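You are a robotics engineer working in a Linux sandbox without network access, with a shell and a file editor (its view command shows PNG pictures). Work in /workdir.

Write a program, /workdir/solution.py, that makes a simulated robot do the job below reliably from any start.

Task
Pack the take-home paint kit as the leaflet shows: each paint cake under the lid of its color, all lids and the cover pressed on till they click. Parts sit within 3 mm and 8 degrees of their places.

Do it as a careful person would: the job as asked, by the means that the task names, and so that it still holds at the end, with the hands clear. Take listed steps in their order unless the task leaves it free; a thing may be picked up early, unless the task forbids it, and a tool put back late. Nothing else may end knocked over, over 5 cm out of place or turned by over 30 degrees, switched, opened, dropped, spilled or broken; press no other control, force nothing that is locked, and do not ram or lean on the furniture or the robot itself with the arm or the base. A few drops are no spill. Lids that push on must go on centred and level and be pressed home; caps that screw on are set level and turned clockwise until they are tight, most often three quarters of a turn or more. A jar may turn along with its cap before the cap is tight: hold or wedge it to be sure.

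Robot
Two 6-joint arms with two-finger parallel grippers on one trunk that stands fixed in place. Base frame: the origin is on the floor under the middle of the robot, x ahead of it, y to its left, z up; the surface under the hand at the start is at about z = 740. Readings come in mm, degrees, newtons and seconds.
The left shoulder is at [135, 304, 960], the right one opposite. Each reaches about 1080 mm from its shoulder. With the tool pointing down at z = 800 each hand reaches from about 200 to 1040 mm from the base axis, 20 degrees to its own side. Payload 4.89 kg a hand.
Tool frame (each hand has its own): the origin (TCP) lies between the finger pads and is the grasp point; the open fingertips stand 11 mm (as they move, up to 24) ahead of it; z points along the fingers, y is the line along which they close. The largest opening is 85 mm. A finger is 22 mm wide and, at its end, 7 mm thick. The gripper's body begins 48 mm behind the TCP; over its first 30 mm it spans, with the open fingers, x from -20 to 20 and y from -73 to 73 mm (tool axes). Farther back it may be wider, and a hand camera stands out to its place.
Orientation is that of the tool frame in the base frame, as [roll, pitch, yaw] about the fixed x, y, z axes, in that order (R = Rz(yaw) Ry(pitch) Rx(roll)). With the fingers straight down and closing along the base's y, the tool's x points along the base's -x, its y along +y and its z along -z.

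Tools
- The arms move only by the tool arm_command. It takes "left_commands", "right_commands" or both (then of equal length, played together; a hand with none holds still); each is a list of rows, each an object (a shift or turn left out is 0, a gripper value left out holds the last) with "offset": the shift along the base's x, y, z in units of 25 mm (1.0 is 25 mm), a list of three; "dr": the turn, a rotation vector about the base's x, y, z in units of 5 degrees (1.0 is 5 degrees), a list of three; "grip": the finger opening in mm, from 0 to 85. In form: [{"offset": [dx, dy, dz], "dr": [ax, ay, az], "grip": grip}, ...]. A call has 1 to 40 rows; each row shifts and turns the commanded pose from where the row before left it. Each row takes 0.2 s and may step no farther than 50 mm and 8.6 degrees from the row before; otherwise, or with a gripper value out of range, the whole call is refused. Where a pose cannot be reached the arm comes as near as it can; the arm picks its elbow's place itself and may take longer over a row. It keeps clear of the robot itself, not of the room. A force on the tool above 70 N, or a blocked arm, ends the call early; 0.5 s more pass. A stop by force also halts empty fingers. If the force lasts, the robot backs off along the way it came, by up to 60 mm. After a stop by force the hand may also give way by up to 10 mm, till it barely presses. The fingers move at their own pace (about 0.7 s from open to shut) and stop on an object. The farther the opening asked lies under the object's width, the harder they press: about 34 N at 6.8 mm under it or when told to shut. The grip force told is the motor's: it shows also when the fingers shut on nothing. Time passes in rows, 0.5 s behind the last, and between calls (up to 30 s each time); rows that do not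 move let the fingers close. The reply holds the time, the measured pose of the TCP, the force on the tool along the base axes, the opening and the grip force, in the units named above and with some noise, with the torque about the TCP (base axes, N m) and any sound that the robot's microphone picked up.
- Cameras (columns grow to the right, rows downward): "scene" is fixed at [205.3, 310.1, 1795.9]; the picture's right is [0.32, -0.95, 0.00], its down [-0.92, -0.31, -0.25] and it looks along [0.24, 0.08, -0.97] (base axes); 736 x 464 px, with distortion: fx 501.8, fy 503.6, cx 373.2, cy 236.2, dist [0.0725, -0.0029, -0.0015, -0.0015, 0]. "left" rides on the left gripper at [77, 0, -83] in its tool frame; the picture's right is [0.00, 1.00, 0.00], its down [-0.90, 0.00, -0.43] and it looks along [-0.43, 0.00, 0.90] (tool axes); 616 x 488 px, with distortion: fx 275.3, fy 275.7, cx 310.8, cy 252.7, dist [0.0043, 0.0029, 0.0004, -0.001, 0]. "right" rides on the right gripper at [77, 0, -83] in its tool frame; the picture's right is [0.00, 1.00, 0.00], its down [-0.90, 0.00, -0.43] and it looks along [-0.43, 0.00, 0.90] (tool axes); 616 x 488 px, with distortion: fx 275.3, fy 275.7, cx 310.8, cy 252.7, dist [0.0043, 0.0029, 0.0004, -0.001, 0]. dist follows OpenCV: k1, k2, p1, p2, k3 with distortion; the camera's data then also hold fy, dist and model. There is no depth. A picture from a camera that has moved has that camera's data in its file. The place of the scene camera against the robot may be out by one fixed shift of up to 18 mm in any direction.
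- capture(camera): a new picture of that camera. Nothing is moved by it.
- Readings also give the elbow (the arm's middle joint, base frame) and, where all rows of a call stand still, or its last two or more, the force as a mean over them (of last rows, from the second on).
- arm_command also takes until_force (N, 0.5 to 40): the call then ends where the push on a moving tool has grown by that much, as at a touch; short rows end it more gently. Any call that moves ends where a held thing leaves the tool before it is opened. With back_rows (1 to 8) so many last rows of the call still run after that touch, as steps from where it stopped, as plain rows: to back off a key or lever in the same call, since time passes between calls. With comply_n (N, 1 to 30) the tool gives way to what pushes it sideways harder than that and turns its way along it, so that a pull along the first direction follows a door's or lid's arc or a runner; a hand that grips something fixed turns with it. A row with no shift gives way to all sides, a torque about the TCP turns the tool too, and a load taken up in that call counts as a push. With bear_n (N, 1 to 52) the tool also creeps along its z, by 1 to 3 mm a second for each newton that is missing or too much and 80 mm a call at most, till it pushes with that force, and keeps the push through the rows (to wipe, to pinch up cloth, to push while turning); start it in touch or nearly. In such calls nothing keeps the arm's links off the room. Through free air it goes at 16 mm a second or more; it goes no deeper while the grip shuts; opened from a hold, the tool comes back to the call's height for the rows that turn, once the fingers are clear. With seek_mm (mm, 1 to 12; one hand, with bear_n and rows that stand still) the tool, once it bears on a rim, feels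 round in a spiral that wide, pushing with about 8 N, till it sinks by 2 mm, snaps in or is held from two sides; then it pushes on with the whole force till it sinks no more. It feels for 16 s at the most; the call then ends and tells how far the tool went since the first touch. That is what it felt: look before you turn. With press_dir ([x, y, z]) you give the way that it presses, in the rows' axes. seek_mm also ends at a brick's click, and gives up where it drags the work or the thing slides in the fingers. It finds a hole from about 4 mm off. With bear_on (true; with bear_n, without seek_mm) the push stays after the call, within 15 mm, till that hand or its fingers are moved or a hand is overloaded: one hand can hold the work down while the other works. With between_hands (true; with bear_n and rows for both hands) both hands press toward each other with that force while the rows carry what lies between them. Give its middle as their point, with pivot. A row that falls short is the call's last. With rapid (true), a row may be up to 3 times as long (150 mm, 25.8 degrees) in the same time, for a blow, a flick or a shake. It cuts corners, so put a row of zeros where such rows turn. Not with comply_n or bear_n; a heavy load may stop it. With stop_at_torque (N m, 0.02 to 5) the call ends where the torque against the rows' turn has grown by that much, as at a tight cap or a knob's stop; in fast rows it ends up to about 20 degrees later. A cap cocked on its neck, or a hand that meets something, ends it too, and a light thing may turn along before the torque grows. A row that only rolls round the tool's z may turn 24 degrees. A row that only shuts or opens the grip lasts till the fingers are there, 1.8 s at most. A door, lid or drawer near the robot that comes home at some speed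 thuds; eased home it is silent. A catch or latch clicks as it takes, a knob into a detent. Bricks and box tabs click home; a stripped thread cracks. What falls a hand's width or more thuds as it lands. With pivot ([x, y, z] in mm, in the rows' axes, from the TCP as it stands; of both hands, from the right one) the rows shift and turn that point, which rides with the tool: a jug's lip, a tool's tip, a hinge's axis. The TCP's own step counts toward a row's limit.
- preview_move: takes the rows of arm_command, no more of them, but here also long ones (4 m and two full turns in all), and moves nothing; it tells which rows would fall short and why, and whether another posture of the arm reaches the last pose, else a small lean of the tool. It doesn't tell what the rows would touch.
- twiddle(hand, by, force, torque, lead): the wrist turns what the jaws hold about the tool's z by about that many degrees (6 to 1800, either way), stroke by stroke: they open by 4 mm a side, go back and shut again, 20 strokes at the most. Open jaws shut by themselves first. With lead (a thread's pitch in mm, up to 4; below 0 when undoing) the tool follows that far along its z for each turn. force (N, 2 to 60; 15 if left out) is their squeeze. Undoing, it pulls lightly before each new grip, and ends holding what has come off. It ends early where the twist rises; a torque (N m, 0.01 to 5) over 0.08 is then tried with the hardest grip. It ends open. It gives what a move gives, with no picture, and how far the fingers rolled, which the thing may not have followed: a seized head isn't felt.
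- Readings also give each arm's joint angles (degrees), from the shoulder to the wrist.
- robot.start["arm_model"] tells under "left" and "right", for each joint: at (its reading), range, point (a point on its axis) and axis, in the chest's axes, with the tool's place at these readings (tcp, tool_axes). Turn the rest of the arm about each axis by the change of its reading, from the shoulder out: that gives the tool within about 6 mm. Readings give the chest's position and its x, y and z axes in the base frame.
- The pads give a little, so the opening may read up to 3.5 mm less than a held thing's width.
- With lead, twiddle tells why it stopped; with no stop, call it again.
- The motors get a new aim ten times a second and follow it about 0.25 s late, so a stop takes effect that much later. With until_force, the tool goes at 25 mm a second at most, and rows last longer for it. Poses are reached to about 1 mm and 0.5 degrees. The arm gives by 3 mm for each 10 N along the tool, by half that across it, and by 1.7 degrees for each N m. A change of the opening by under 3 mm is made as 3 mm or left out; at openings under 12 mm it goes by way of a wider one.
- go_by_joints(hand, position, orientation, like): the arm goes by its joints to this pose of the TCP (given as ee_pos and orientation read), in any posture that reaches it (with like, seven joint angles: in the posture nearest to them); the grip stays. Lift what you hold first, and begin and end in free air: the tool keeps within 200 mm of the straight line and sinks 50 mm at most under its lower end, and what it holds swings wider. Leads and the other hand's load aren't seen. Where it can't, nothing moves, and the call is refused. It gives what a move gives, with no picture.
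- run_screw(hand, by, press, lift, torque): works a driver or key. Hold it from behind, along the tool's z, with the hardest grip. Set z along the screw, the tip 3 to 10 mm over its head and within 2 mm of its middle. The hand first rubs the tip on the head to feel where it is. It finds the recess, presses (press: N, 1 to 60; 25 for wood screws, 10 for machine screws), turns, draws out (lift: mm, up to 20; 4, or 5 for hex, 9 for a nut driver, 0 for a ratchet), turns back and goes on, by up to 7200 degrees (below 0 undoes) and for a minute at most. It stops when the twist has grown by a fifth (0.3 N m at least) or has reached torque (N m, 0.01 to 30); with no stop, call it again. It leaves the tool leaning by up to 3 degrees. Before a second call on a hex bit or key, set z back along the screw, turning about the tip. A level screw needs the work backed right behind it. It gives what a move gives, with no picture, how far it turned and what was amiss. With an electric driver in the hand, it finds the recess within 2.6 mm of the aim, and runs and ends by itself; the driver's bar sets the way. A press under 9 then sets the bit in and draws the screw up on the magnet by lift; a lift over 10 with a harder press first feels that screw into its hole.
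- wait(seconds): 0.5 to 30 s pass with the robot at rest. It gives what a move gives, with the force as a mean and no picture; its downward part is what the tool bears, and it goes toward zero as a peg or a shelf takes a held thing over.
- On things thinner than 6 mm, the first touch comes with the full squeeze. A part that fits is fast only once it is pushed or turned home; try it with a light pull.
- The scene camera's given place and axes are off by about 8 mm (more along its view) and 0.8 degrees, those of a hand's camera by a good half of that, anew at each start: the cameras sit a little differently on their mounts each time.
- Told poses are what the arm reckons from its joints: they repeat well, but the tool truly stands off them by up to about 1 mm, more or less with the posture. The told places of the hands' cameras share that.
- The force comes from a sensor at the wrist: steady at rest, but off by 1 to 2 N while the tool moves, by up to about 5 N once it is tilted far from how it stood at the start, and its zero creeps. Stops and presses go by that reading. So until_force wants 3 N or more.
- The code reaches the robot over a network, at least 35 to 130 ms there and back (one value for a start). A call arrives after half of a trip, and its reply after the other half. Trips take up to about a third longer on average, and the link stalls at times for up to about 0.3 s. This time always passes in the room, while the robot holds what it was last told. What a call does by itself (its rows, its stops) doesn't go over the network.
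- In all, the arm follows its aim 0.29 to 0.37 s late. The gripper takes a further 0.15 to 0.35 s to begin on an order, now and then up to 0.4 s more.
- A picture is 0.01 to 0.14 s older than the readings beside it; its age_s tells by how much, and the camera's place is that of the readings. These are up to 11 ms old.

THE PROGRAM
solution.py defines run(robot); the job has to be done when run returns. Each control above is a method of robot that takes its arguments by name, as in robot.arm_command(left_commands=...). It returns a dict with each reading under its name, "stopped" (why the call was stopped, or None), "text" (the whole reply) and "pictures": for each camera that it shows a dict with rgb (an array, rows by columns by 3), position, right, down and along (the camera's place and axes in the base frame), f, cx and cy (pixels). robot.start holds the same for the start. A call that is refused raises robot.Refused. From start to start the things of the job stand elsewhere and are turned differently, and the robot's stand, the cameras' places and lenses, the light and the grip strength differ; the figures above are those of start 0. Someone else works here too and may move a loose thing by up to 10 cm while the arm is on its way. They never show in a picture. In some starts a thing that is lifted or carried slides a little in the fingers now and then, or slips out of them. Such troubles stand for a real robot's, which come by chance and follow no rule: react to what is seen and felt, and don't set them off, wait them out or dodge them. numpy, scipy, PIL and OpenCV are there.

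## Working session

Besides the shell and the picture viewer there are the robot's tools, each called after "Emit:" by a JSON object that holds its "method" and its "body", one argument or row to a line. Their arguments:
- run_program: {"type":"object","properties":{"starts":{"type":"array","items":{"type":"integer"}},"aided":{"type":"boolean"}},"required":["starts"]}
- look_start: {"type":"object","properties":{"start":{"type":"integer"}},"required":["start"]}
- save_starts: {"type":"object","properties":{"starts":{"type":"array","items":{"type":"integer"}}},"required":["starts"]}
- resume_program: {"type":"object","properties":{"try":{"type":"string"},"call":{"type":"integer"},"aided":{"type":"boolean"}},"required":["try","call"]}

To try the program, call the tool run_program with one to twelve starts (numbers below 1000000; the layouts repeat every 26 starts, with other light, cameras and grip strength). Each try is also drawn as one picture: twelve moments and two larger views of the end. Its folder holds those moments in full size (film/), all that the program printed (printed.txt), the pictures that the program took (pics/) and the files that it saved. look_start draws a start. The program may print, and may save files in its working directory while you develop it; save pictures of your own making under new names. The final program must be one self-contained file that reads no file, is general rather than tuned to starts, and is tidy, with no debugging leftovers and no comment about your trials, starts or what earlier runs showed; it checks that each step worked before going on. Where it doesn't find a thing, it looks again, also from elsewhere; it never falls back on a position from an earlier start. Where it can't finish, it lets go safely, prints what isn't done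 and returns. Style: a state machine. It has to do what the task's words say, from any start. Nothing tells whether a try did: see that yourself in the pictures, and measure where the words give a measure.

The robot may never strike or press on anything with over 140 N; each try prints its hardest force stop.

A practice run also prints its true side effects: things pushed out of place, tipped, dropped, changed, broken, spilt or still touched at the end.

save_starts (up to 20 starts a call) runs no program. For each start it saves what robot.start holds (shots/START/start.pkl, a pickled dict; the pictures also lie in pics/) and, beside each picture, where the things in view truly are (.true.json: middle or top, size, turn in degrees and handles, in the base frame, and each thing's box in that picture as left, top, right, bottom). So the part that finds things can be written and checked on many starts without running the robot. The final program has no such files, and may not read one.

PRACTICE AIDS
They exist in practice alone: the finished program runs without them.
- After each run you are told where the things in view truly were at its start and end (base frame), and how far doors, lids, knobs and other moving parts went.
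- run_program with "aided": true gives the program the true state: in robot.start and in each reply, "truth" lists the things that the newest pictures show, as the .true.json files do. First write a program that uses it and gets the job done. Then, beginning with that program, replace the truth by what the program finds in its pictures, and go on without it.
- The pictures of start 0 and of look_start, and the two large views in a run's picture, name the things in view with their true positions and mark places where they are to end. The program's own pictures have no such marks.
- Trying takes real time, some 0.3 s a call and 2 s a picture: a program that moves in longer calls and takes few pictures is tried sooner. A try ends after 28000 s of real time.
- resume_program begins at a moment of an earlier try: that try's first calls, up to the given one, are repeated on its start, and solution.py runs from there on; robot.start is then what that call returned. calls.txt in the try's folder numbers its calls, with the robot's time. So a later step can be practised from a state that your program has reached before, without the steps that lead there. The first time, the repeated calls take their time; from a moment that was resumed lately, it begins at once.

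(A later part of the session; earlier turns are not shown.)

```bash
cd /workdir && cat src/c_arm.py src/d_view.py
```

```text
# ------------------------------------------------------------ arms and hands

PAN_AXIS = np.array([60.0, 420.0, 960.0])  # of the left arm; the right one mirrors it
UPPER_ARM, FOREARM, WRIST_SIDE, WRIST_OUT, HAND = 425.0, 392.0, 134.0, 100.0, 242.0
JOINT_LOW = np.array([-160, -85, 8, -55, 20, -168])
JOINT_HIGH = np.array([160, 105, 156, 262, 160, 168])
MIRROR = np.diag([1.0, -1, 1, 1])
DOWN = np.diag([-1.0, 1, -1, 1])
CAMERA = np.array([77.0, 0, -83])  # in the tool frame
PARK = shifted(DOWN, (370, 560, 1100))
TRUNK = box((-200, 170), (-560, 560), (0, 810))
WIDE = 85.0
STIFFNESS = 2.6  # N for each mm that the hand is sent past a contact


def slanted(out, tilt):
    return out * np.sin(tilt)[..., None] + Z * np.cos(tilt)[..., None]


def forward(joints):
    """Tool poses of the left arm."""
    pan, shoulder, elbow, pitch, side, roll = np.radians(np.moveaxis(joints, -1, 0))
    out = compass(-np.degrees(pan))
    across = np.cross(Z, out)
    wrist = slanted(out, shoulder + elbow - pitch + np.pi / 2)
    z = np.cross(across, wrist) * np.sin(side)[..., None] - across * np.cos(side)[..., None]
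    x = np.cross(z, wrist) * np.sin(roll)[..., None] - wrist * np.cos(roll)[..., None]
    at = (PAN_AXIS + UPPER_ARM * slanted(out, shoulder) + FOREARM * slanted(out, shoulder + elbow)
          - WRIST_SIDE * across + WRIST_OUT * wrist + HAND * z)
    return frame(x, np.cross(z, x), z, at)


def inverse(tools):
    """Joint angles of the left arm (NaN out of reach) and the axis of its first wrist joint."""
    x, z = tools[..., :3, 0], tools[..., :3, 2]
    hub = origin(tools) - HAND * z - PAN_AXIS
    with np.errstate(invalid="ignore"):
        pan = heading(hub) + np.degrees(np.arcsin(WRIST_SIDE / length(hub[..., :2])))
        out = compass(pan)
        across = np.cross(Z, out)
        lean = np.arctan2(-z[..., 2], np.sum(z * out, -1))
        wrist = slanted(out, lean)
        knuckle = hub - WRIST_OUT * wrist
        far, high = np.sum(knuckle * out, -1), knuckle[..., 2]
        elbow = np.arccos((far**2 + high**2 - UPPER_ARM**2 - FOREARM**2) / (2 * UPPER_ARM * FOREARM))
        side = np.arccos(-np.sum(z * across, -1))
    shoulder = np.arctan2(far, high) - np.arctan2(FOREARM * np.sin(elbow), UPPER_ARM + FOREARM * np.cos(elbow))
    roll = np.arctan2(np.sum(x * np.cross(z, wrist), -1), -np.sum(x * wrist, -1))
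    joints = np.stack([-np.radians(pan), shoulder, elbow, shoulder + elbow + np.pi / 2 - lean, side, roll], -1)
    ends = [PAN_AXIS + knuckle + s * across for s in (0, 0.5 * WRIST_SIDE, 1.2 * WRIST_SIDE)]
    return np.degrees(joints), np.stack(ends, -2)


def tip_depth(opening):
    """How far the fingertips stand ahead of the TCP."""
    return np.sqrt(57.15**2 - (opening / 2 - 5.4) ** 2) - 32.85


def finger_boxes(opening):
    """Extents of the pads and links in the tool frame, fingertips first."""
    tip, inner = tip_depth(opening), opening / 2
    finger = [((-11, 11), (inner, inner + 7), (tip - 7, tip)),
              ((-11, 11), (inner, inner + 12.5), (tip - 38, tip - 7)),
              ((-15, 15), (inner, inner + 22), (tip - 55, tip - 38)),
              ((-20, 20), (0, max(inner + 33, 62)), (-78, min(tip - 55, -48)))]
    return [(xs, (s * ys[0], s * ys[1]), zs) for xs, ys, zs in finger for s in (-1, 1)]


@lru_cache(None)
def pad_points(opening):
    boxes = finger_boxes(opening)
    return np.concatenate([box(*b, 7.5) for b in boxes[:2]] + [box(*b, 16) for b in boxes[2:4]])


@lru_cache(None)
def hand_points(opening):
    pieces = finger_boxes(opening)[4:] + [((30, 100), (-19, 19), (-118, -81)), ((-59, -30), (-19, 19), (-122, -81))]
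    wrist = rings(*[(42, z) for z in (-80, -110, -140)], *[(52, z) for z in (-170, -210, -250, -300)], sides=12)
    return np.concatenate([box(*b, 22) for b in pieces] + [wrist])


class Terrain:
    """Height maps of convex obstacles, for testing whether the hand stays above them."""

    CORNER, SHAPE = np.array([-100, -1000]), (2300, 1500)

    def __init__(self, pieces, level):
        self.pieces = sorted((p for p in pieces if p[:, 2].max() > level), key=lambda piece: piece[:, 2].max())
        self.level, self.maps = level, {}

    def height(self, points, margin=0):
        """The highest top within margin of each point."""
        if margin not in self.maps:
            self.maps[margin] = np.full(self.SHAPE, int(10 * self.level), np.int16)
            for piece in self.pieces:
                fill(self.maps[margin], piece[:, :2] - self.CORNER, int(10 * piece[:, 2].max()), margin)
        cell = np.clip(np.nan_to_num(points[..., :2]) - self.CORNER + 0.5, 0, np.array(self.SHAPE[::-1]) - 1).astype(int)
        return self.maps[margin][cell[..., 1], cell[..., 0]] / 10

    def headroom(self, points, margin):
        """The least height above the terrain in each set of points."""
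        return (points[..., 2] - self.height(points, margin)).min(-1)


def line(start, end, step=40.0):
    """Poses along the straight way from start (left out) to end."""
    way = gap(start, end)
    count = max(1, int(np.ceil(max(length(way[:3]) / step, length(way[3:]) / 8))))
    return nudged(start, np.multiply.outer(np.arange(1, count + 1) / count, way))


class Arm:
    """One arm with its gripper and camera."""

    def __init__(self, robot, side, readings):
        self.robot, self.side, self.readings = robot, side, readings
        self.mirror = np.eye(4) if side == "left" else MIRROR
        self.base = place(self.mirror, PAN_AXIS[None])[0]
        self.park = self.mirrored(PARK)
        self.grip = WIDE
        self.lens = Lens()
        self.tray = None  # as this arm's camera sees it
        self.clicked = False

    def mirrored(self, tools):
        return self.mirror @ tools @ self.mirror

    def read(self, name):
        return np.asarray(self.readings[f"{self.side}_{name}"], float)

    @property
    def tool(self):
        turn = Rotation.from_euler("xyz", self.read("orientation"), degrees=True)
        return pose(self.read("ee_pos"), np.degrees(turn.as_rotvec()))

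    @property
    def opening(self):
        return float(self.read("opening"))

    def joints(self, tools):
        return inverse(self.mirrored(tools))[0]

    def reaches(self, tools, slack=0):
        joints = self.joints(tools)
        return ((joints > JOINT_LOW - slack) & (joints < JOINT_HIGH + slack)).all(-1)

    def clears(self, tools, terrain, opening):
        """Whether the hand behind the pads, the camera and the wrist keep off the terrain."""
        knuckle = place(self.mirror, inverse(self.mirrored(tools))[1])
        return ((terrain.headroom(place(tools, hand_points(opening)), 10) > 6)
                & (terrain.headroom(knuckle, 50) > 65))

    def roams(self, tools, terrain, load=None):
        """Whether the whole hand and its load are in free air."""
        openings = (self.grip, round(self.opening))
        points = np.concatenate([pad_points(opening) for opening in openings] + [load] * (load is not None))
        return self.clears(tools, terrain, max(openings)) & (terrain.headroom(place(tools, points), 10) > 5)

    def send(self, rows, **options):
        """Run one call of rows given as nudges."""
        commands = [{"offset": (row[:3] / 25).tolist(), "dr": (row[3:] / 5).tolist(), "grip": float(self.grip)}
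                    for row in rows]
        reply = self.robot.arm_command(**{f"{self.side}_commands": commands}, **options)
        self.readings.update(reply)
        self.clicked |= "snap" in str(reply.get("heard"))
        return reply

    def follow(self, path, **options):
        """Follow poses from where the tool stands; returns the last reply."""
        path = np.concatenate([[self.tool], path])
        rows = gap(path[:-1], path[1:])
        for first in range(0, len(rows), 40):
            reply = self.send(rows[first:first + 40], **options)
            if reply["stopped"]:
                break
        return reply

    def go(self, target, step=40.0, **options):
        return self.follow(line(self.tool, target, step), **options)

    def settle(self, target, within=0.5):
        """Take out what is left of the way to a target close by."""
        for _ in range(3):
            rest = gap(self.tool, target)
            if length(rest[:3]) < within and length(rest[3:]) < 0.6 * within:
                break
            self.go(target)

        self.grip = float(np.clip(round(opening, 1), 0, WIDE))
        self.send(np.zeros((1, 6)))

    def routes(self, target):
        """Paths to the target, lowest and straightest first."""
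        start = self.tool
        for rise, straight in product((0, 30, 70, 130, 210), (True, False)):
            level = min(origin(start)[2], origin(target)[2]) + rise
            ends = []
            for end in (start, target):
                out = (origin(end) - self.base) * (1, 1, 0)
                up = max(0, level - origin(end)[2])
                ends.append(shifted(end, up * (Z - 0.5 * unit(out) * (length(out) > 700))))
            first, last = self.joints(np.array(ends))
            if np.isnan([first, last]).any():
                continue
            share = np.linspace(0, 1, 400)[:, None]
            across = self.mirrored(forward(first + share * (last - first)))
            if straight:
                across[:, :3, 3] = origin(ends[0]) + share * (origin(ends[1]) - origin(ends[0]))
            steps = gap(across[:-1], across[1:])
            effort = np.cumsum(np.maximum(length(steps[:, :3]) / 42, length(steps[:, 3:]) / 7.5))
            marks = np.linspace(0, effort[-1], 2 + int(effort[-1]))[1:-1]
            path = [across[1 + np.searchsorted(effort, marks)], [ends[1]]]
            if length(gap(start, ends[0])) > 1:
                path.insert(0, np.concatenate([line(start, ends[0]), [ends[0]]]))
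            if length(gap(ends[1], target)) > 1:
                path += [[ends[1]], line(ends[1], target)]
            yield np.concatenate(path)

    def travel(self, target, terrain, load=None):
        """Go to the target through free air."""
        for _ in range(3):
            for path in self.routes(target):
                poses = np.concatenate([[self.tool], path])
                probes = nudged(poses[:-1, None], gap(poses[:-1], poses[1:])[:, None] * [[0.25], [0.5], [0.75], [1]])
                probes = probes.reshape(-1, 4, 4)
                free = self.roams(probes, terrain, load)
                way = origin(probes - poses[0])
                leaving = (length(way[:, :2]) < 0.55 * way[:, 2] + 1) & (np.cumsum(free) == 0)
                smooth = (abs(np.diff(self.joints(poses), axis=0)) < 30).all()
                if smooth and self.reaches(probes, 4).all() and (free | leaving).all():
                    break
            else:
                raise Setback("no free way for the arm")
            stopped = self.follow(path)["stopped"]
            rest = gap(self.tool, target)
            if length(rest[:3]) < 4 and length(rest[3:]) < 2:
                return
            if stopped:
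                raise Setback(f"the arm was stopped: {stopped}")
        raise Setback("the arm fell short")

    def look(self):
        picture = self.robot.capture(camera=self.side)["pictures"][self.side]
        return View(picture, self.lens, self.tool, self.opening)

    def vantage(self, point, distance, facing, terrain, slant=0):
        """A free tool pose whose camera has the point in the clear part of its picture.

        The camera faces as nearly as it can along the heading `facing`, and
        looks at the point about `slant` degrees more from the side than usual.
        """
        out = unit((point - self.base) * (1, 1, 0))
        options = np.array(list(product((0, 12, 24, 36, 48), np.arange(-180, 180, 15), (1, 0.85, 1.2))))
        tilt, swing, scale = options.T
        tools = turned(np.cross(out, Z), tilt) @ turned(Z, facing + swing) @ turned(Y, -slant) @ DOWN
        aim = CAMERA + np.outer(distance * scale, unit(Z - 0.25 * X))
        tools = shifted(tools, point) @ pose(-aim)
        free = self.reaches(tools, -6) & self.roams(shifted(tools, -15 * Z), terrain)
        cost = np.where(free, tilt + abs(swing) / 2 + 60 * abs(scale - 1), np.inf)
        return tools[cost.argmin()] if free.any() else None


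# ------------------------------------------------------------------ pictures

@dataclass
class Lens:
    """What is learnt about a camera: how it sits on its mount and its colour cast."""
    mount: np.ndarray = field(default_factory=lambda: np.zeros(6))
    gain: np.ndarray = field(default_factory=lambda: np.ones(3))
    calibrated: bool = False


class View:
    """A picture with the camera that took it."""

    def __init__(self, picture, lens, tool=None, opening=WIDE):
        self.rgb = np.asarray(picture["rgb"], np.uint8)
        self.lens, self.tool, self.opening = lens, tool, opening
        self.told = frame(*(np.asarray(picture[k], float) for k in ("right", "down", "along", "position")))
        self.focal = np.array([picture["f"], picture.get("fy", picture["f"])])
        self.centre = np.array([picture["cx"], picture["cy"]])
        self.distortion = np.asarray(picture.get("dist", np.zeros(5)), float)
        self.camera = self.mounted(lens.mount)

    def mounted(self, mount):
        return self.told @ pose(mount[:3], mount[3:])

    def project(self, points, camera=None):
        camera = self.camera if camera is None else camera
        local = (points - origin(camera)) @ camera[:3, :3]
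        x, y = np.moveaxis(np.clip(local[..., :2] / np.maximum(local[..., 2:], 1), -3, 3), -1, 0)
        k1, k2, p1, p2, k3 = self.distortion
        r2 = x * x + y * y
        radial = 1 + r2 * (k1 + r2 * (k2 + r2 * k3))
        bent = [x * radial + 2 * p1 * x * y + p2 * (r2 + 2 * x * x), y * radial + 2 * p2 * x * y + p1 * (r2 + 2 * y * y)]
        return np.stack(bent, -1) * self.focal + self.centre

    @cached_property
    def grey(self):
        return self.rgb.astype(np.float32).mean(2)

    @cached_property
    def balanced(self):
        return cv2.GaussianBlur(self.rgb * self.lens.gain.astype(np.float32), None, 0.6)

    def hidden(self, pieces=()):
        """A mask of the picture's border, the fingers and further convex pieces."""
        mask = np.ones(self.rgb.shape[:2], np.float32)
        mask[2:-2, 2:-2] = 0
        if self.tool is not None:
            for extent in finger_boxes(self.opening):
                fill(mask, self.project(place(self.tool, box(*extent))), 1, 2 if self.lens.calibrated else 22)
        for piece in pieces:
            fill(mask, self.project(piece), 1, 2)
        return mask


def sample(image, pixels, outside=0):
    """Interpolate a picture at an array of pixel positions."""
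    flat = np.asarray(pixels, np.float32).reshape(-1, pixels.shape[-2], 2)
    values = cv2.remap(image, flat, None, cv2.INTER_LINEAR, borderValue=outside)
    return values.reshape(pixels.shape[:-1] + image.shape[2:])


def peaks(values, positions):
    """Place and height of the peak in each row, between the samples."""
    rows, best = np.arange(len(values)), np.clip(values.argmax(1), 1, len(positions) - 2)
    before, top, after = (values[rows, best + k] for k in (-1, 0, 1))
    part = np.clip(0.5 * (before - after) / np.minimum(before - 2 * top + after, -1e-6), -1, 1)
    return positions[best] + part * (positions[1] - positions[0]), top


# ------------------------------------------------------------ finding the tray

def spot_tray(view, centre, span, cell, yaws):
    """The best match (score, pose) of the tray's pattern around a place on the table."""
    def grid(a, b):
        xs, ys = (np.arange(-round(half / cell), round(half / cell) + 1) * cell for half in (a, b))
        return np.stack(np.meshgrid(xs, ys, [0.0], indexing="ij"), -1)[:, :, 0]

    cells = grid(TRAY_HALF[0] + 15, TRAY_HALF[1] + 15)
    pattern = np.where((abs(cells[..., :2]) < TRAY_HALF).all(-1), 1 - 0.5 * in_cut_out(cells), 0.2)
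    pattern = cv2.GaussianBlur(pattern.astype(np.float32), None, 0.8)
    area = grid(span, span)
    centre = np.append(centre[:2], TABLE_Z - TABLE)
    pixels = view.project(area + centre)
    hidden = sample(view.hidden(), pixels, 1) > 0.5
    flat = np.where(hidden, np.median(view.grey), sample(view.grey, pixels)).astype(np.float32)
    flat += 4 * (np.indices(flat.shape).sum(0) % 2)  # keeps blank areas from matching anything
    best = (0, None)
    for yaw in yaws:
        spin = cv2.getRotationMatrix2D(((len(flat) - 1) / 2,) * 2, -yaw, 1)
        image = cv2.warpAffine(flat, spin, flat.shape, flags=cv2.INTER_NEAREST, borderMode=cv2.BORDER_REFLECT)
        _, score, _, (j, i) = cv2.minMaxLoc(cv2.matchTemplate(image, pattern, cv2.TM_CCOEFF_NORMED))
        if score > best[0]:
            best = (score, pose(centre, yaw * Z) @ pose(area[i, j] - cells[0, 0]))
    return best


def tray_marks(view, tray, reach, hidden):
    """Edges of the tray in a picture: points in its frame, their pixels and the edges' normals."""
    pixels = view.project(place(tray, EDGE_POINTS))
    along = unit(view.project(place(tray, EDGE_POINTS + 0.2 * np.cross(Z, EDGE_NORMALS))) - pixels)
    normals = np.stack([-along[:, 1], along[:, 0]], 1)
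    steps = np.arange(-reach - 1, reach + 1.1, 0.5)
    probes = pixels[:, None] + steps[:, None] * normals[:, None]
    profile = sum(sample(view.grey, probes + k * along[:, None]) for k in (-1, 0, 1)) / 3
    white = np.percentile(profile[:, 0], 75)
    drop = (profile[:, :-4] - profile[:, 4:]) / (white + 1) * (profile[:, :-4] > 0.72 * white)
    offset, strength = peaks(np.minimum(drop, 0.15 + 0.2 * drop), steps[2:-2])
    clear = sample(hidden, probes, 1).max(1) < 0.5
    good = clear & (strength > 0.06)
    return EDGE_POINTS[good], (pixels + offset[:, None] * normals)[good], normals[good]


def mark_errors(view, tray, marks, camera=None):
    points, pixels, normals = marks
    return np.sum((view.project(place(tray, points), camera) - pixels) * normals, 1)


def fit_tray(view, tray, doubt, reaches, cover=()):
    """Refine the tray's pose on one picture; returns it with the edges that agree."""
    hidden, nudge = view.hidden(cover), np.zeros(6)
    for reach in reaches:
        marks = tray_marks(view, nudged(tray, nudge), reach, hidden)
        nudge = least_squares(lambda v: np.append(mark_errors(view, nudged(tray, v), marks), v / doubt),
                              nudge, loss="cauchy", f_scale=reach / 5, ftol=1e-3).x
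    tray = nudged(tray, nudge)
    agree = abs(mark_errors(view, tray, marks)) < 0.8
    return tray, tuple(m[agree] for m in marks)


def fit_mount(views, tray, cover):
    """Find from several pictures of the tray both its pose and how the camera is mounted."""
    seen = []
    for view in views:
        _, rough = spot_tray(view, origin(tray), 165, 1.5, heading(tray[:3, 0]) + np.arange(-2, 2.1, 1))
        if rough is not None:
            _, marks = fit_tray(view, rough, np.array([9, 9, 9, 1, 1, 3]), (5, 3, 2, 2), cover)
            if len(marks[0]) > 80:
                seen.append((view, marks))
    if len(seen) < 4:
        raise Setback("too few good pictures of the tray")

    def unpack(v):
        return pose(v[:3], v[3] * Z), v[4:]

    def errors(v):
        tray, mount = unpack(v)
        found = [mark_errors(view, tray, marks, view.mounted(mount)) / 3 for view, marks in seen]
        return np.concatenate(found + [mount / [40, 40, 40, 4, 4, 4], [(v[2] - TABLE_Z + TABLE) / 8]])

    start = np.concatenate([origin(tray), [heading(tray[:3, 0])], np.zeros(6)])
    result = least_squares(errors, start, loss="soft_l1", f_scale=0.15, x_scale="jac", ftol=1e-6)
    if np.median(abs(result.fun)) * 3 > 0.8:
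        raise Setback("the pictures of the tray disagree")
    return unpack(result.x)


def white_balance(views, tray, mount):
    """Channel gains that make the tray's shaded and unclipped whites neutral."""
    inside = place(tray, EDGE_POINTS + 3 * EDGE_NORMALS * in_cut_out(EDGE_POINTS + EDGE_NORMALS)[:, None])
    colours = np.concatenate([sample(view.rgb, view.project(inside, view.mounted(mount))) for view in views])
    colours = colours.astype(float)
    colours = colours[(colours.min(1) > 80) & (colours.max(1) < 200) & (colours.min(1) > 0.65 * colours.max(1))]
    return np.median(colours[:, 1:2] / colours, 0)


def spot_leaflet(views, tray):
    """The pose of the leaflet's foot, from where its white paper borders the table."""
    up = slanted(X, np.radians(LEAFLET_LEAN))
    sides = [(s * LEAFLET_HALF * Y + h * up, -s * Y) for s in (-1, 1) for h in range(10, 130, 8)]
    foot = [(y * Y, up) for y in np.linspace(-0.95, 0.95, 30) * LEAFLET_HALF]
    border, inward = np.moveaxis(np.array(sides + foot), 1, 0)
    probes = np.concatenate([border + 5 * inward, border - 5 * inward])
    maps = [(view, cv2.blur(likeness(view.balanced, "white"), (3, 3)) - 0.5, view.hidden()) for view in views]
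    best = np.array([185.0, 0, 0])
    for spans, steps in (((56, 140, 12), (8, 10, 2)), ((6, 8, 1.5), (2, 2, 0.5))):
        options = best + np.array(list(product(*(np.arange(-a, a + 0.1, b) for a, b in zip(spans, steps)))))
        feet = tray @ pose(options * (1, 1, 0) + TABLE * Z, options * Z)
        score = 0
        for view, white, hidden in maps:
            pixels = view.project(place(feet, probes))
            inside, outside = np.split(sample(white, pixels) * (sample(hidden, pixels, 1) < 0.5), 2, axis=1)
            score = score + (inside - outside).sum(1)
        best = options[score.argmax()]
    return feet[score.argmax()]
```

```bash
cd /workdir && cat src/e_fit.py src/f_plan.py
```

```text
# ----------------------------------------------------------- finding the parts

def likeness(colours, name, slack=0):
    """How much white-balanced colours (rows, columns, 3) look like a named one, from 0 to 1."""
    hue, saturation, value = np.moveaxis(cv2.cvtColor(colours.astype(np.float32), cv2.COLOR_RGB2HSV), -1, 0)
    middle, tolerance, least, most = COLOURS[name]
    ramps = [(tolerance + slack + 4 - abs((hue - middle + 180) % 360 - 180)) / 5, (saturation - least) / 0.1 + 0.5,
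             (most + slack / 40 - saturation) / 0.06 + 0.5, (value - (110 if name == "white" else 28)) / 15]
    return np.clip(ramps, 0, 1).prod(0)


def outline(view, part, piece, at, tray):
    """Visible points of a piece's outline, in the base frame, and its outward normals in the picture."""
    pixels = view.project(place(at, piece.points)).astype(np.float32)
    ring = cv2.convexHull(pixels, returnPoints=False).ravel()
    sides = pixels[np.roll(ring, -1)] - pixels[ring]
    run = np.cumsum(length(sides))
    count = int(np.clip(run[-1] / 3, 4, 64))
    marks = (np.arange(count) + 0.5) * run[-1] / count
    side = np.searchsorted(run, marks)
    share = ((run[side] - marks) / length(sides[side]))[:, None]
    points = share * piece.points[ring[side]] + (1 - share) * piece.points[np.roll(ring, -1)[side]]
    eye = (origin(view.camera) - origin(at)) @ at[:3, :3]
    seen = np.ones(count, bool)
    for other in part.pieces:
        if other is not piece and other.opaque:
            seen &= ~other.hides(points, eye)
    points = place(at, points)
    if tray is not None:
        sunk, eye = (place(np.linalg.inv(tray), p) for p in (points, origin(view.camera)[None]))
        crossing = sunk + (eye - sunk) * sunk[:, 2:] / (sunk[:, 2:] - eye[:, 2:])
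        seen &= (sunk[:, 2] > 1) | in_cut_out(crossing) | (abs(crossing[:, :2]) > TRAY_HALF).any(1)
    return points[seen], unit(sides[side[seen]][:, ::-1] * (1, -1))


def part_marks(view, part, at, reach, hidden, tray):
    """For points on a part's outline: how its pose moves them, where the edge lies, how clear it is."""
    found = [np.zeros((0, 8))]
    steps = np.arange(-reach - 2, reach + 2.1, 0.5)
    for piece in part.pieces:
        points, normals = outline(view, part, piece, at, tray) if piece.colour else ((), ())
        if not len(points):
            continue
        pixels = view.project(points[:, None] + np.vstack([np.zeros(3), 0.1 * np.eye(3)]))
        slopes = np.sum((pixels[:, 1:] - pixels[:, :1]) * normals[:, None], -1) * 10
        probes = pixels[:, :1] + steps[:, None] * normals[:, None]
        colours = sample(view.balanced, probes)
        alike = likeness(colours, piece.colour, 3)
        total = colours.sum(-1, keepdims=True) + 300
        shade = np.concatenate([colours / total, 0.1 * np.log(total)], -1)
        change = length(shade[:, 6:-2] - shade[:, 2:-6]) / 0.055
        gate = np.maximum(alike[:, :-8], alike[:, 1:-7]) * (1 - 0.85 * alike[:, 8:])
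        nearness = 1 - 0.3 * (steps[4:-4] / reach) ** 2
        rough, clarity = peaks(np.minimum(change, 0.7 + 0.3 * np.sqrt(change)) * gate * nearness, steps[4:-4])
        offset, _ = peaks(change * (abs(steps[4:-4] - rough[:, None]) < 1.3), steps[4:-4])
        marks = np.column_stack([slopes, np.radians(np.cross(points - origin(at), slopes)), offset, clarity.clip(0, 1)])
        found.append(marks[sample(hidden, probes[:, abs(steps) <= 2], 1).max(1) < 0.5])
    return np.concatenate(found)


def fit_part(part, sights, start, doubt, reaches, tray=None):
    """Refine a part's pose on (view, hidden mask) pairs; returns it and the share of the outline that agrees.

    doubt tells how far the start may be off: six spreads or their covariance.
    With tray, what is sunk in it does not count.
    """
    doubt = np.asarray(doubt, float)
    trust = np.diag(doubt**-2) if doubt.ndim == 1 else np.linalg.inv(doubt)
    at = start
    for reach in reaches:
        marks = np.concatenate([part_marks(view, part, at, reach, hidden, tray) for view, hidden in sights])
        slopes, offsets, clarity = marks[:, :6], marks[:, 6], marks[:, 7]
        step, drift = np.zeros(6), gap(start, at)
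        for scale in np.geomspace(reach, reach / 4, 5):
            weighted = slopes.T * clarity / (1 + ((slopes @ step - offsets) / scale) ** 2)
            step = np.linalg.solve(weighted @ slopes + trust, weighted @ offsets - trust @ drift)
        at = nudged(at, step)
    agree = np.minimum(1, 3 * clarity) * np.exp(-((slopes @ step - offsets) / 1.0) ** 2)
    return at, agree.sum() / (len(agree) + 8)


def fit_either(part, sights, start, firm, loose, tray=None):
    """Fit a part that is expected at start, unless a fit that lets it stray agrees clearly better."""
    near = fit_part(part, sights, start, firm, (4, 2, 2), tray)
    far = fit_part(part, sights, start, loose, (14, 9, 5, 3, 2, 2), tray)
    return far if far[1] > near[1] + 0.07 else near


def right_way_round(part, at, views):
    if part.hollow and at[2, 2] < -0.5:
        return at @ turned(X, 180)
    return at


def stances(part):
    """Turns in which a part may be found: at rest, or leaning on an edge."""
    found = []
    for up in part.stances:
        span = 360 / (part.fold or 360) if abs(up[2]) > 0.5 else 360
        found += [turned(Z, yaw) @ swung(up, Z) for yaw in np.arange(0, span, 15 if part.long else 30)]
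    if not part.long:
        spins = (0, 30, 60) if part.fold else (0,)
        found += [turned(Z, yaw) @ turned(X, 32) @ turned(Z, spin) for yaw in range(0, 360, 60) for spin in spins]
    return found


def levelled(part, at, within):
    """The pose turned into the nearest stance, or None if none is that near."""
    up = at[2, :3]
    sides = [X, Y, -X, -Y] if part.fold else [unit(up * (1, 1, 0) + 1e-6 * X)]
    nearest = min([Z, -Z] + sides, key=lambda way: angle(way, up))
    return at @ swung(nearest, up) if angle(nearest, up) < within else None


class Survey:
    """Pictures of the table, searched for parts."""

    CELL = 3.0

    def __init__(self, views, tray, leaflet, packed):
        self.tray, self.leaflet = tray, np.concatenate(leaflet)
        self.ground = Terrain([place(tray, piece) for piece in FIXTURES], tray[2, 3] + TABLE)
        self.known = [place(tray, stand) for stand in STANDS] + packed
        self.sights = [(view, view.hidden(self.known)) for view in views]
        self.levels = {}

    @staticmethod
    def merit(view, hidden, points):
        """How well a picture shows the points: the nearer and steeper, the better."""
        rays = origin(view.camera) - points
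        seen = sample(hidden, view.project(points), 1) < 0.5
        return seen * (300 / length(rays).clip(170)) ** 2 * unit(rays)[..., 2].clip(0) ** 2

    def level(self, height):
        """A grid at some height over the ground, and each picture's colours and weights on it."""
        if height not in self.levels:
            xs, ys = np.arange(-275, 260, self.CELL), np.arange(-560, 560, self.CELL)
            cells = place(self.tray, np.stack(np.meshgrid(xs, ys, [0.0], indexing="ij"), -1)[:, :, 0])
            cells[..., 2] = cv2.GaussianBlur(self.ground.height(cells), None, 4) + height
            colours = [sample(view.balanced, view.project(cells)) for view, _ in self.sights]
            weights = [self.merit(view, view.hidden(self.known + [self.leaflet]), cells) for view, _ in self.sights]
            self.levels[height] = cells, colours, weights / (np.sum(weights, 0) + 0.01)
        return self.levels[height]

    def spots(self, part):
        """Places on the ground where the colours suit a part, best first."""
        height = 57 if part.name == "cover" else 12
        cells, colours, weights = self.level(height)

        def votes(colour, spread):
            alike = sum(w * likeness(c, colour) for w, c in zip(weights, colours))
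            return cv2.GaussianBlur(alike, None, spread / self.CELL)

        main, *others = dict.fromkeys(piece.colour for piece in part.pieces if piece.colour)
        score = votes(main, 18 if part.long else 8)
        if main == "wood" and others:
            score *= np.minimum(1, 0.25 + 12 * sum(votes(colour, 14) for colour in others))
        tops = np.argwhere((score == cv2.dilate(score, np.ones((7, 7)))) & (score > 0.06))
        return [cells[i, j] - height * Z for i, j in sorted(tops, key=lambda top: -score[tuple(top)])]

    def best_sights(self, point, count=4):
        around = point + box((-12, 12), (-12, 12), (0, 0), 12)
        merits = np.array([self.merit(view, hidden, around) for view, hidden in self.sights])
        merits = merits.min(1) + 0.3 * merits.mean(1)
        return [self.sights[i] for i in np.argsort(-merits)[:count] if merits[i] > max(0.03, 0.1 * merits.max())]

    def refine(self, part, at):
        """Fit a part near a pose; one that seems to rest flat is taken to do so."""
        sights = self.best_sights(place(at, part.points).mean(0) + 10 * Z)
        if not sights:
            return at, 0
        at, agreement = fit_part(part, sights, at, (9, 9, 9, 30, 30, 30), (6, 4, 2, 2))
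        sunk = at[2, 3] - part.depth(at) < self.ground.level - 6
        agreement *= not sunk
        flat = levelled(part, at, 14)
        if flat is not None:
            ground = self.ground.height(place(flat, 0.7 * part.points)).max()
            flat[2, 3] = ground + part.depth(flat)
            if abs(flat[2, 3] - at[2, 3]) < 5 or sunk:
                rest = fit_part(part, sights, flat, (9, 9, 0.01, 0.01, 0.01, 30), (4, 2, 2))
                if rest[1] > 0.8 * agreement:
                    return rest[0], max(rest[1], agreement)
        return at, agreement

    def locate(self, part, others):
        """The best (pose, agreement) for a part, away from others of its colour."""
        best = (None, 0)
        taken = [origin(other.at) for other in others if other.colour == part.colour]
        free = [spot for spot in self.spots(part) if all(length((spot - point)[:2]) > 16 for point in taken)]
        for spot in free[:5]:
            sights = self.best_sights(spot + 12 * Z, 3)
            fits = []
            for turn in stances(part) if sights else ():
                middle = turn[:3, :3] @ part.pieces[0].points.mean(0) * (part.long, part.long, 0)
                start = shifted(turn, spot - middle + part.depth(turn) * Z)
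                fits.append(fit_part(part, sights, start, (6, 6, 4, 12, 12, 12), (11, 6, 3)))
            for at, _ in sorted(fits, key=lambda fit: -fit[1])[:3]:
                fit = self.refine(part, at)
                other = [self.refine(part, part.reversed(fit[0]))] if abs(fit[0][2, 2]) < 0.7 else []
                best = max(best, fit, *other, key=lambda fit: fit[1])
            if best[1] > 0.7:
                break
        return best


# ------------------------------------------------------------ planning a move

HOVER = 45.0  # how far from a grasp the straight approach begins
CLEARANCE = 1.2  # the least room under the fingertips


@dataclass
class Move:
    """How an arm takes a part from one pose to another."""
    cost: float
    arm: Arm
    part: Part
    width: float
    grasp: np.ndarray  # the tool in the part's frame
    source: np.ndarray
    opening: float
    target: np.ndarray
    release: float
    final: bool = False  # whether the target is the part's place in the tray


@lru_cache(None)
def grasps(part, hold):
    """Tool poses, in the part's frame, that hold it well, and how much speaks against each."""
    face = np.unique(box(hold.xs, (0, 0), hold.zs, 1.0), axis=0)
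    hand = np.concatenate([pad_points(hold.width + 3), pad_points(hold.width + 18), hand_points(hold.width)])
    asides = (0, -4, 4, -8, 8) + (-15, 15, -24, 24) * int(part.long)
    aside, depth = np.array(list(product(asides, (3, 4, 5, 6, 7, 8, 9, 10.5, 12, 14, 16, 19, 22, 26)))).T
    found, costs = [], []
    for lean in turned(Y, np.arange(-180, 180, 7.5)) @ DOWN:
        x, _, z = (face @ lean[:3, :3]).T
        tips = np.outer(x.mean() + aside, X) + np.outer(z.min() + depth, Z)
        inside = np.minimum(11 - abs(x - tips[:, :1]), tips[:, 2:] - z)
        share = (inside > 1.2) / (inside > 1.2).sum(1, keepdims=True).clip(1)
        middle = share @ face
        extent = np.sqrt(12 * abs(share @ (face**2).sum(1) - (middle**2).sum(1)))
        tools = turned(Z, hold.spin) @ lean @ pose(tips - tip_depth(hold.width) * Z)
        good = (extent > 3.5) & (inside.max(1) > 2.9)
        points = place(tools, hand)
        for piece in part.pieces:
            beyond = np.maximum(piece.points.min(0) - points, points - piece.points.max(0))
            good &= beyond.max(-1).min(-1) > CLEARANCE
        found.append(tools[good])
        costs.append(12 / extent[good] + 5 / inside.max(1)[good] + 0.04 * length(middle[good]))
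    return np.concatenate(found), np.concatenate(costs)


def withdrawn(tools, distance):
    """Tool poses moved as nearly upward as they can be while the pads stay in their planes."""
    closing = tools[..., :3, 1]
    return shifted(tools, distance * unit(Z - closing * closing[..., 2:]))


def stations(arm, tools, width, gaps, terrain):
    """How much speaks against each tool pose (inf if unusable), and how wide the fingers open there."""
    shape, tools = tools.shape[:-2], tools.reshape(-1, 4, 4)
    tilt, incline = angle(tools[:, :3, 2], -Z), abs(angle(tools[:, :3, 1], Z) - 90)
    tips = box((-11, 11), (-width / 2 - 7, width / 2 + 7), (tip_depth(width),) * 2)[::2]
    live = np.flatnonzero((tilt < 68) & (incline < 35))
    live = live[terrain.headroom(place(tools[live], tips), 1) > CLEARANCE]
    costs, openings = np.full(len(tools), np.inf), np.zeros(len(tools))
    for some in np.array_split(live, 1 + len(live) // 3000) if len(live) else ():
        some = some[arm.reaches(tools[some]) & arm.reaches(withdrawn(tools[some], HOVER + 15))]
        some = some[arm.clears(tools[some], terrain, width + gaps[0])]
        _, _, elbow, _, side, roll = arm.joints(tools[some]).T
        posture = ((tilt[some] / 35) ** 2 + (incline[some] / 14) ** 2 + (40 - elbow).clip(0) / 12
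                   + (abs(side - 90) / 60) ** 2 + (roll / 170) ** 2 + (abs(roll) - 150).clip(0) / 8)
        for spare in gaps:
            pads = np.concatenate([pad_points(width), pad_points(width + spare)])
            points = place(tools[some], pads)
            tight, fair, roomy = (terrain.headroom(points, margin) for margin in (1, 3, 6))
            free = (tight > CLEARANCE) & (terrain.headroom(place(withdrawn(tools[some], 20), pads), 2) > CLEARANCE)
            cost = posture + 2 * (fair < CLEARANCE) + 0.7 * (roomy < CLEARANCE) + 0.6 * (tight < 2.4) + gaps[0] / spare
            better = free & (cost < costs[some])
            costs[some[better]], openings[some[better]] = cost[better], width + spare
    return costs.reshape(shape), openings.reshape(shape)


def best_move(arm, part, targets, here, there):
    """The cheapest way for an arm to take a part to one of the targets, or None.

    here and there are the terrains for picking it up and for putting it down.
    """
    at = part.at
    if not part.fold and abs(at[2, 2]) < 0.999:
        at = at @ turned(Z, heading(at[2, :3]))  # so that its y lies level
    sources, moves = at @ part.spins(), []
    for hold in part.holds if len(targets) else ():
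        tools, costs = grasps(part, hold)
        picks, openings = stations(arm, sources[:, None] @ tools, hold.width, (18, 9), here)
        good = np.flatnonzero(np.isfinite(picks.min(0)))
        puts, releases = stations(arm, targets[:, None] @ tools[good], hold.width, (9, 4), there)
        total = costs[good] + picks.min(0)[good] + puts.min(0)
        if np.isfinite(total).any():
            k = total.argmin()
            i, j = picks[:, good[k]].argmin(), puts[:, k].argmin()
            moves.append(Move(total[k], arm, part, hold.width, tools[good[k]], sources[i], openings[i, good[k]],
                              targets[j], releases[j, k]))
    return cheapest(moves)


def cheapest(moves):
    return min(filter(None, moves), key=lambda move: move.cost, default=None)


def resting_places(part, up, tray, terrain, arms):
    """Poses of a part on the roomiest free spots of the board that all these arms reach."""
    cells = np.array(list(product(np.arange(*BOARD_X, 22), np.arange(*BOARD_Y, 22), [BOARD])))
    turns = (turned(Z, np.arange(0, 360, 15))[:, None] @ swung(up, Z) @ turned(Z, [0, 180])).reshape(-1, 4, 4)
    spots = place(tray, cells)
    room = sum(terrain.height(spots, margin) < spots[:, 2] + 1 for margin in (30, 45, 60, 80, 105))
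    far = np.max([length((spots - arm.base)[:, :2]) for arm in arms], 0)
    merit = room - abs(far - 680) / 150 - (far - 880).clip(0) / 15
    found = []
    while len(found) < 3 and merit.max() > -12:
        best = merit.argmax()
        poses = shifted(turns, cells[best] + part.depth(turns[0]) * Z)
        feet = place(poses, part.shell)
        on_board = ((feet[..., :2] > (BOARD_X[0] + 6, BOARD_Y[0] + 6))
                    & (feet[..., :2] < (BOARD_X[1] - 6, BOARD_Y[1] - 6))).all((1, 2))
        good = on_board & (terrain.headroom(place(tray, feet), 15) > -1)
        if good.any():
            found.append(tray @ poses[good])
        merit[length(cells - cells[best]) < (70 if good.any() else 1)] = -np.inf
    return np.concatenate(found + [np.zeros((0, 4, 4))])
```

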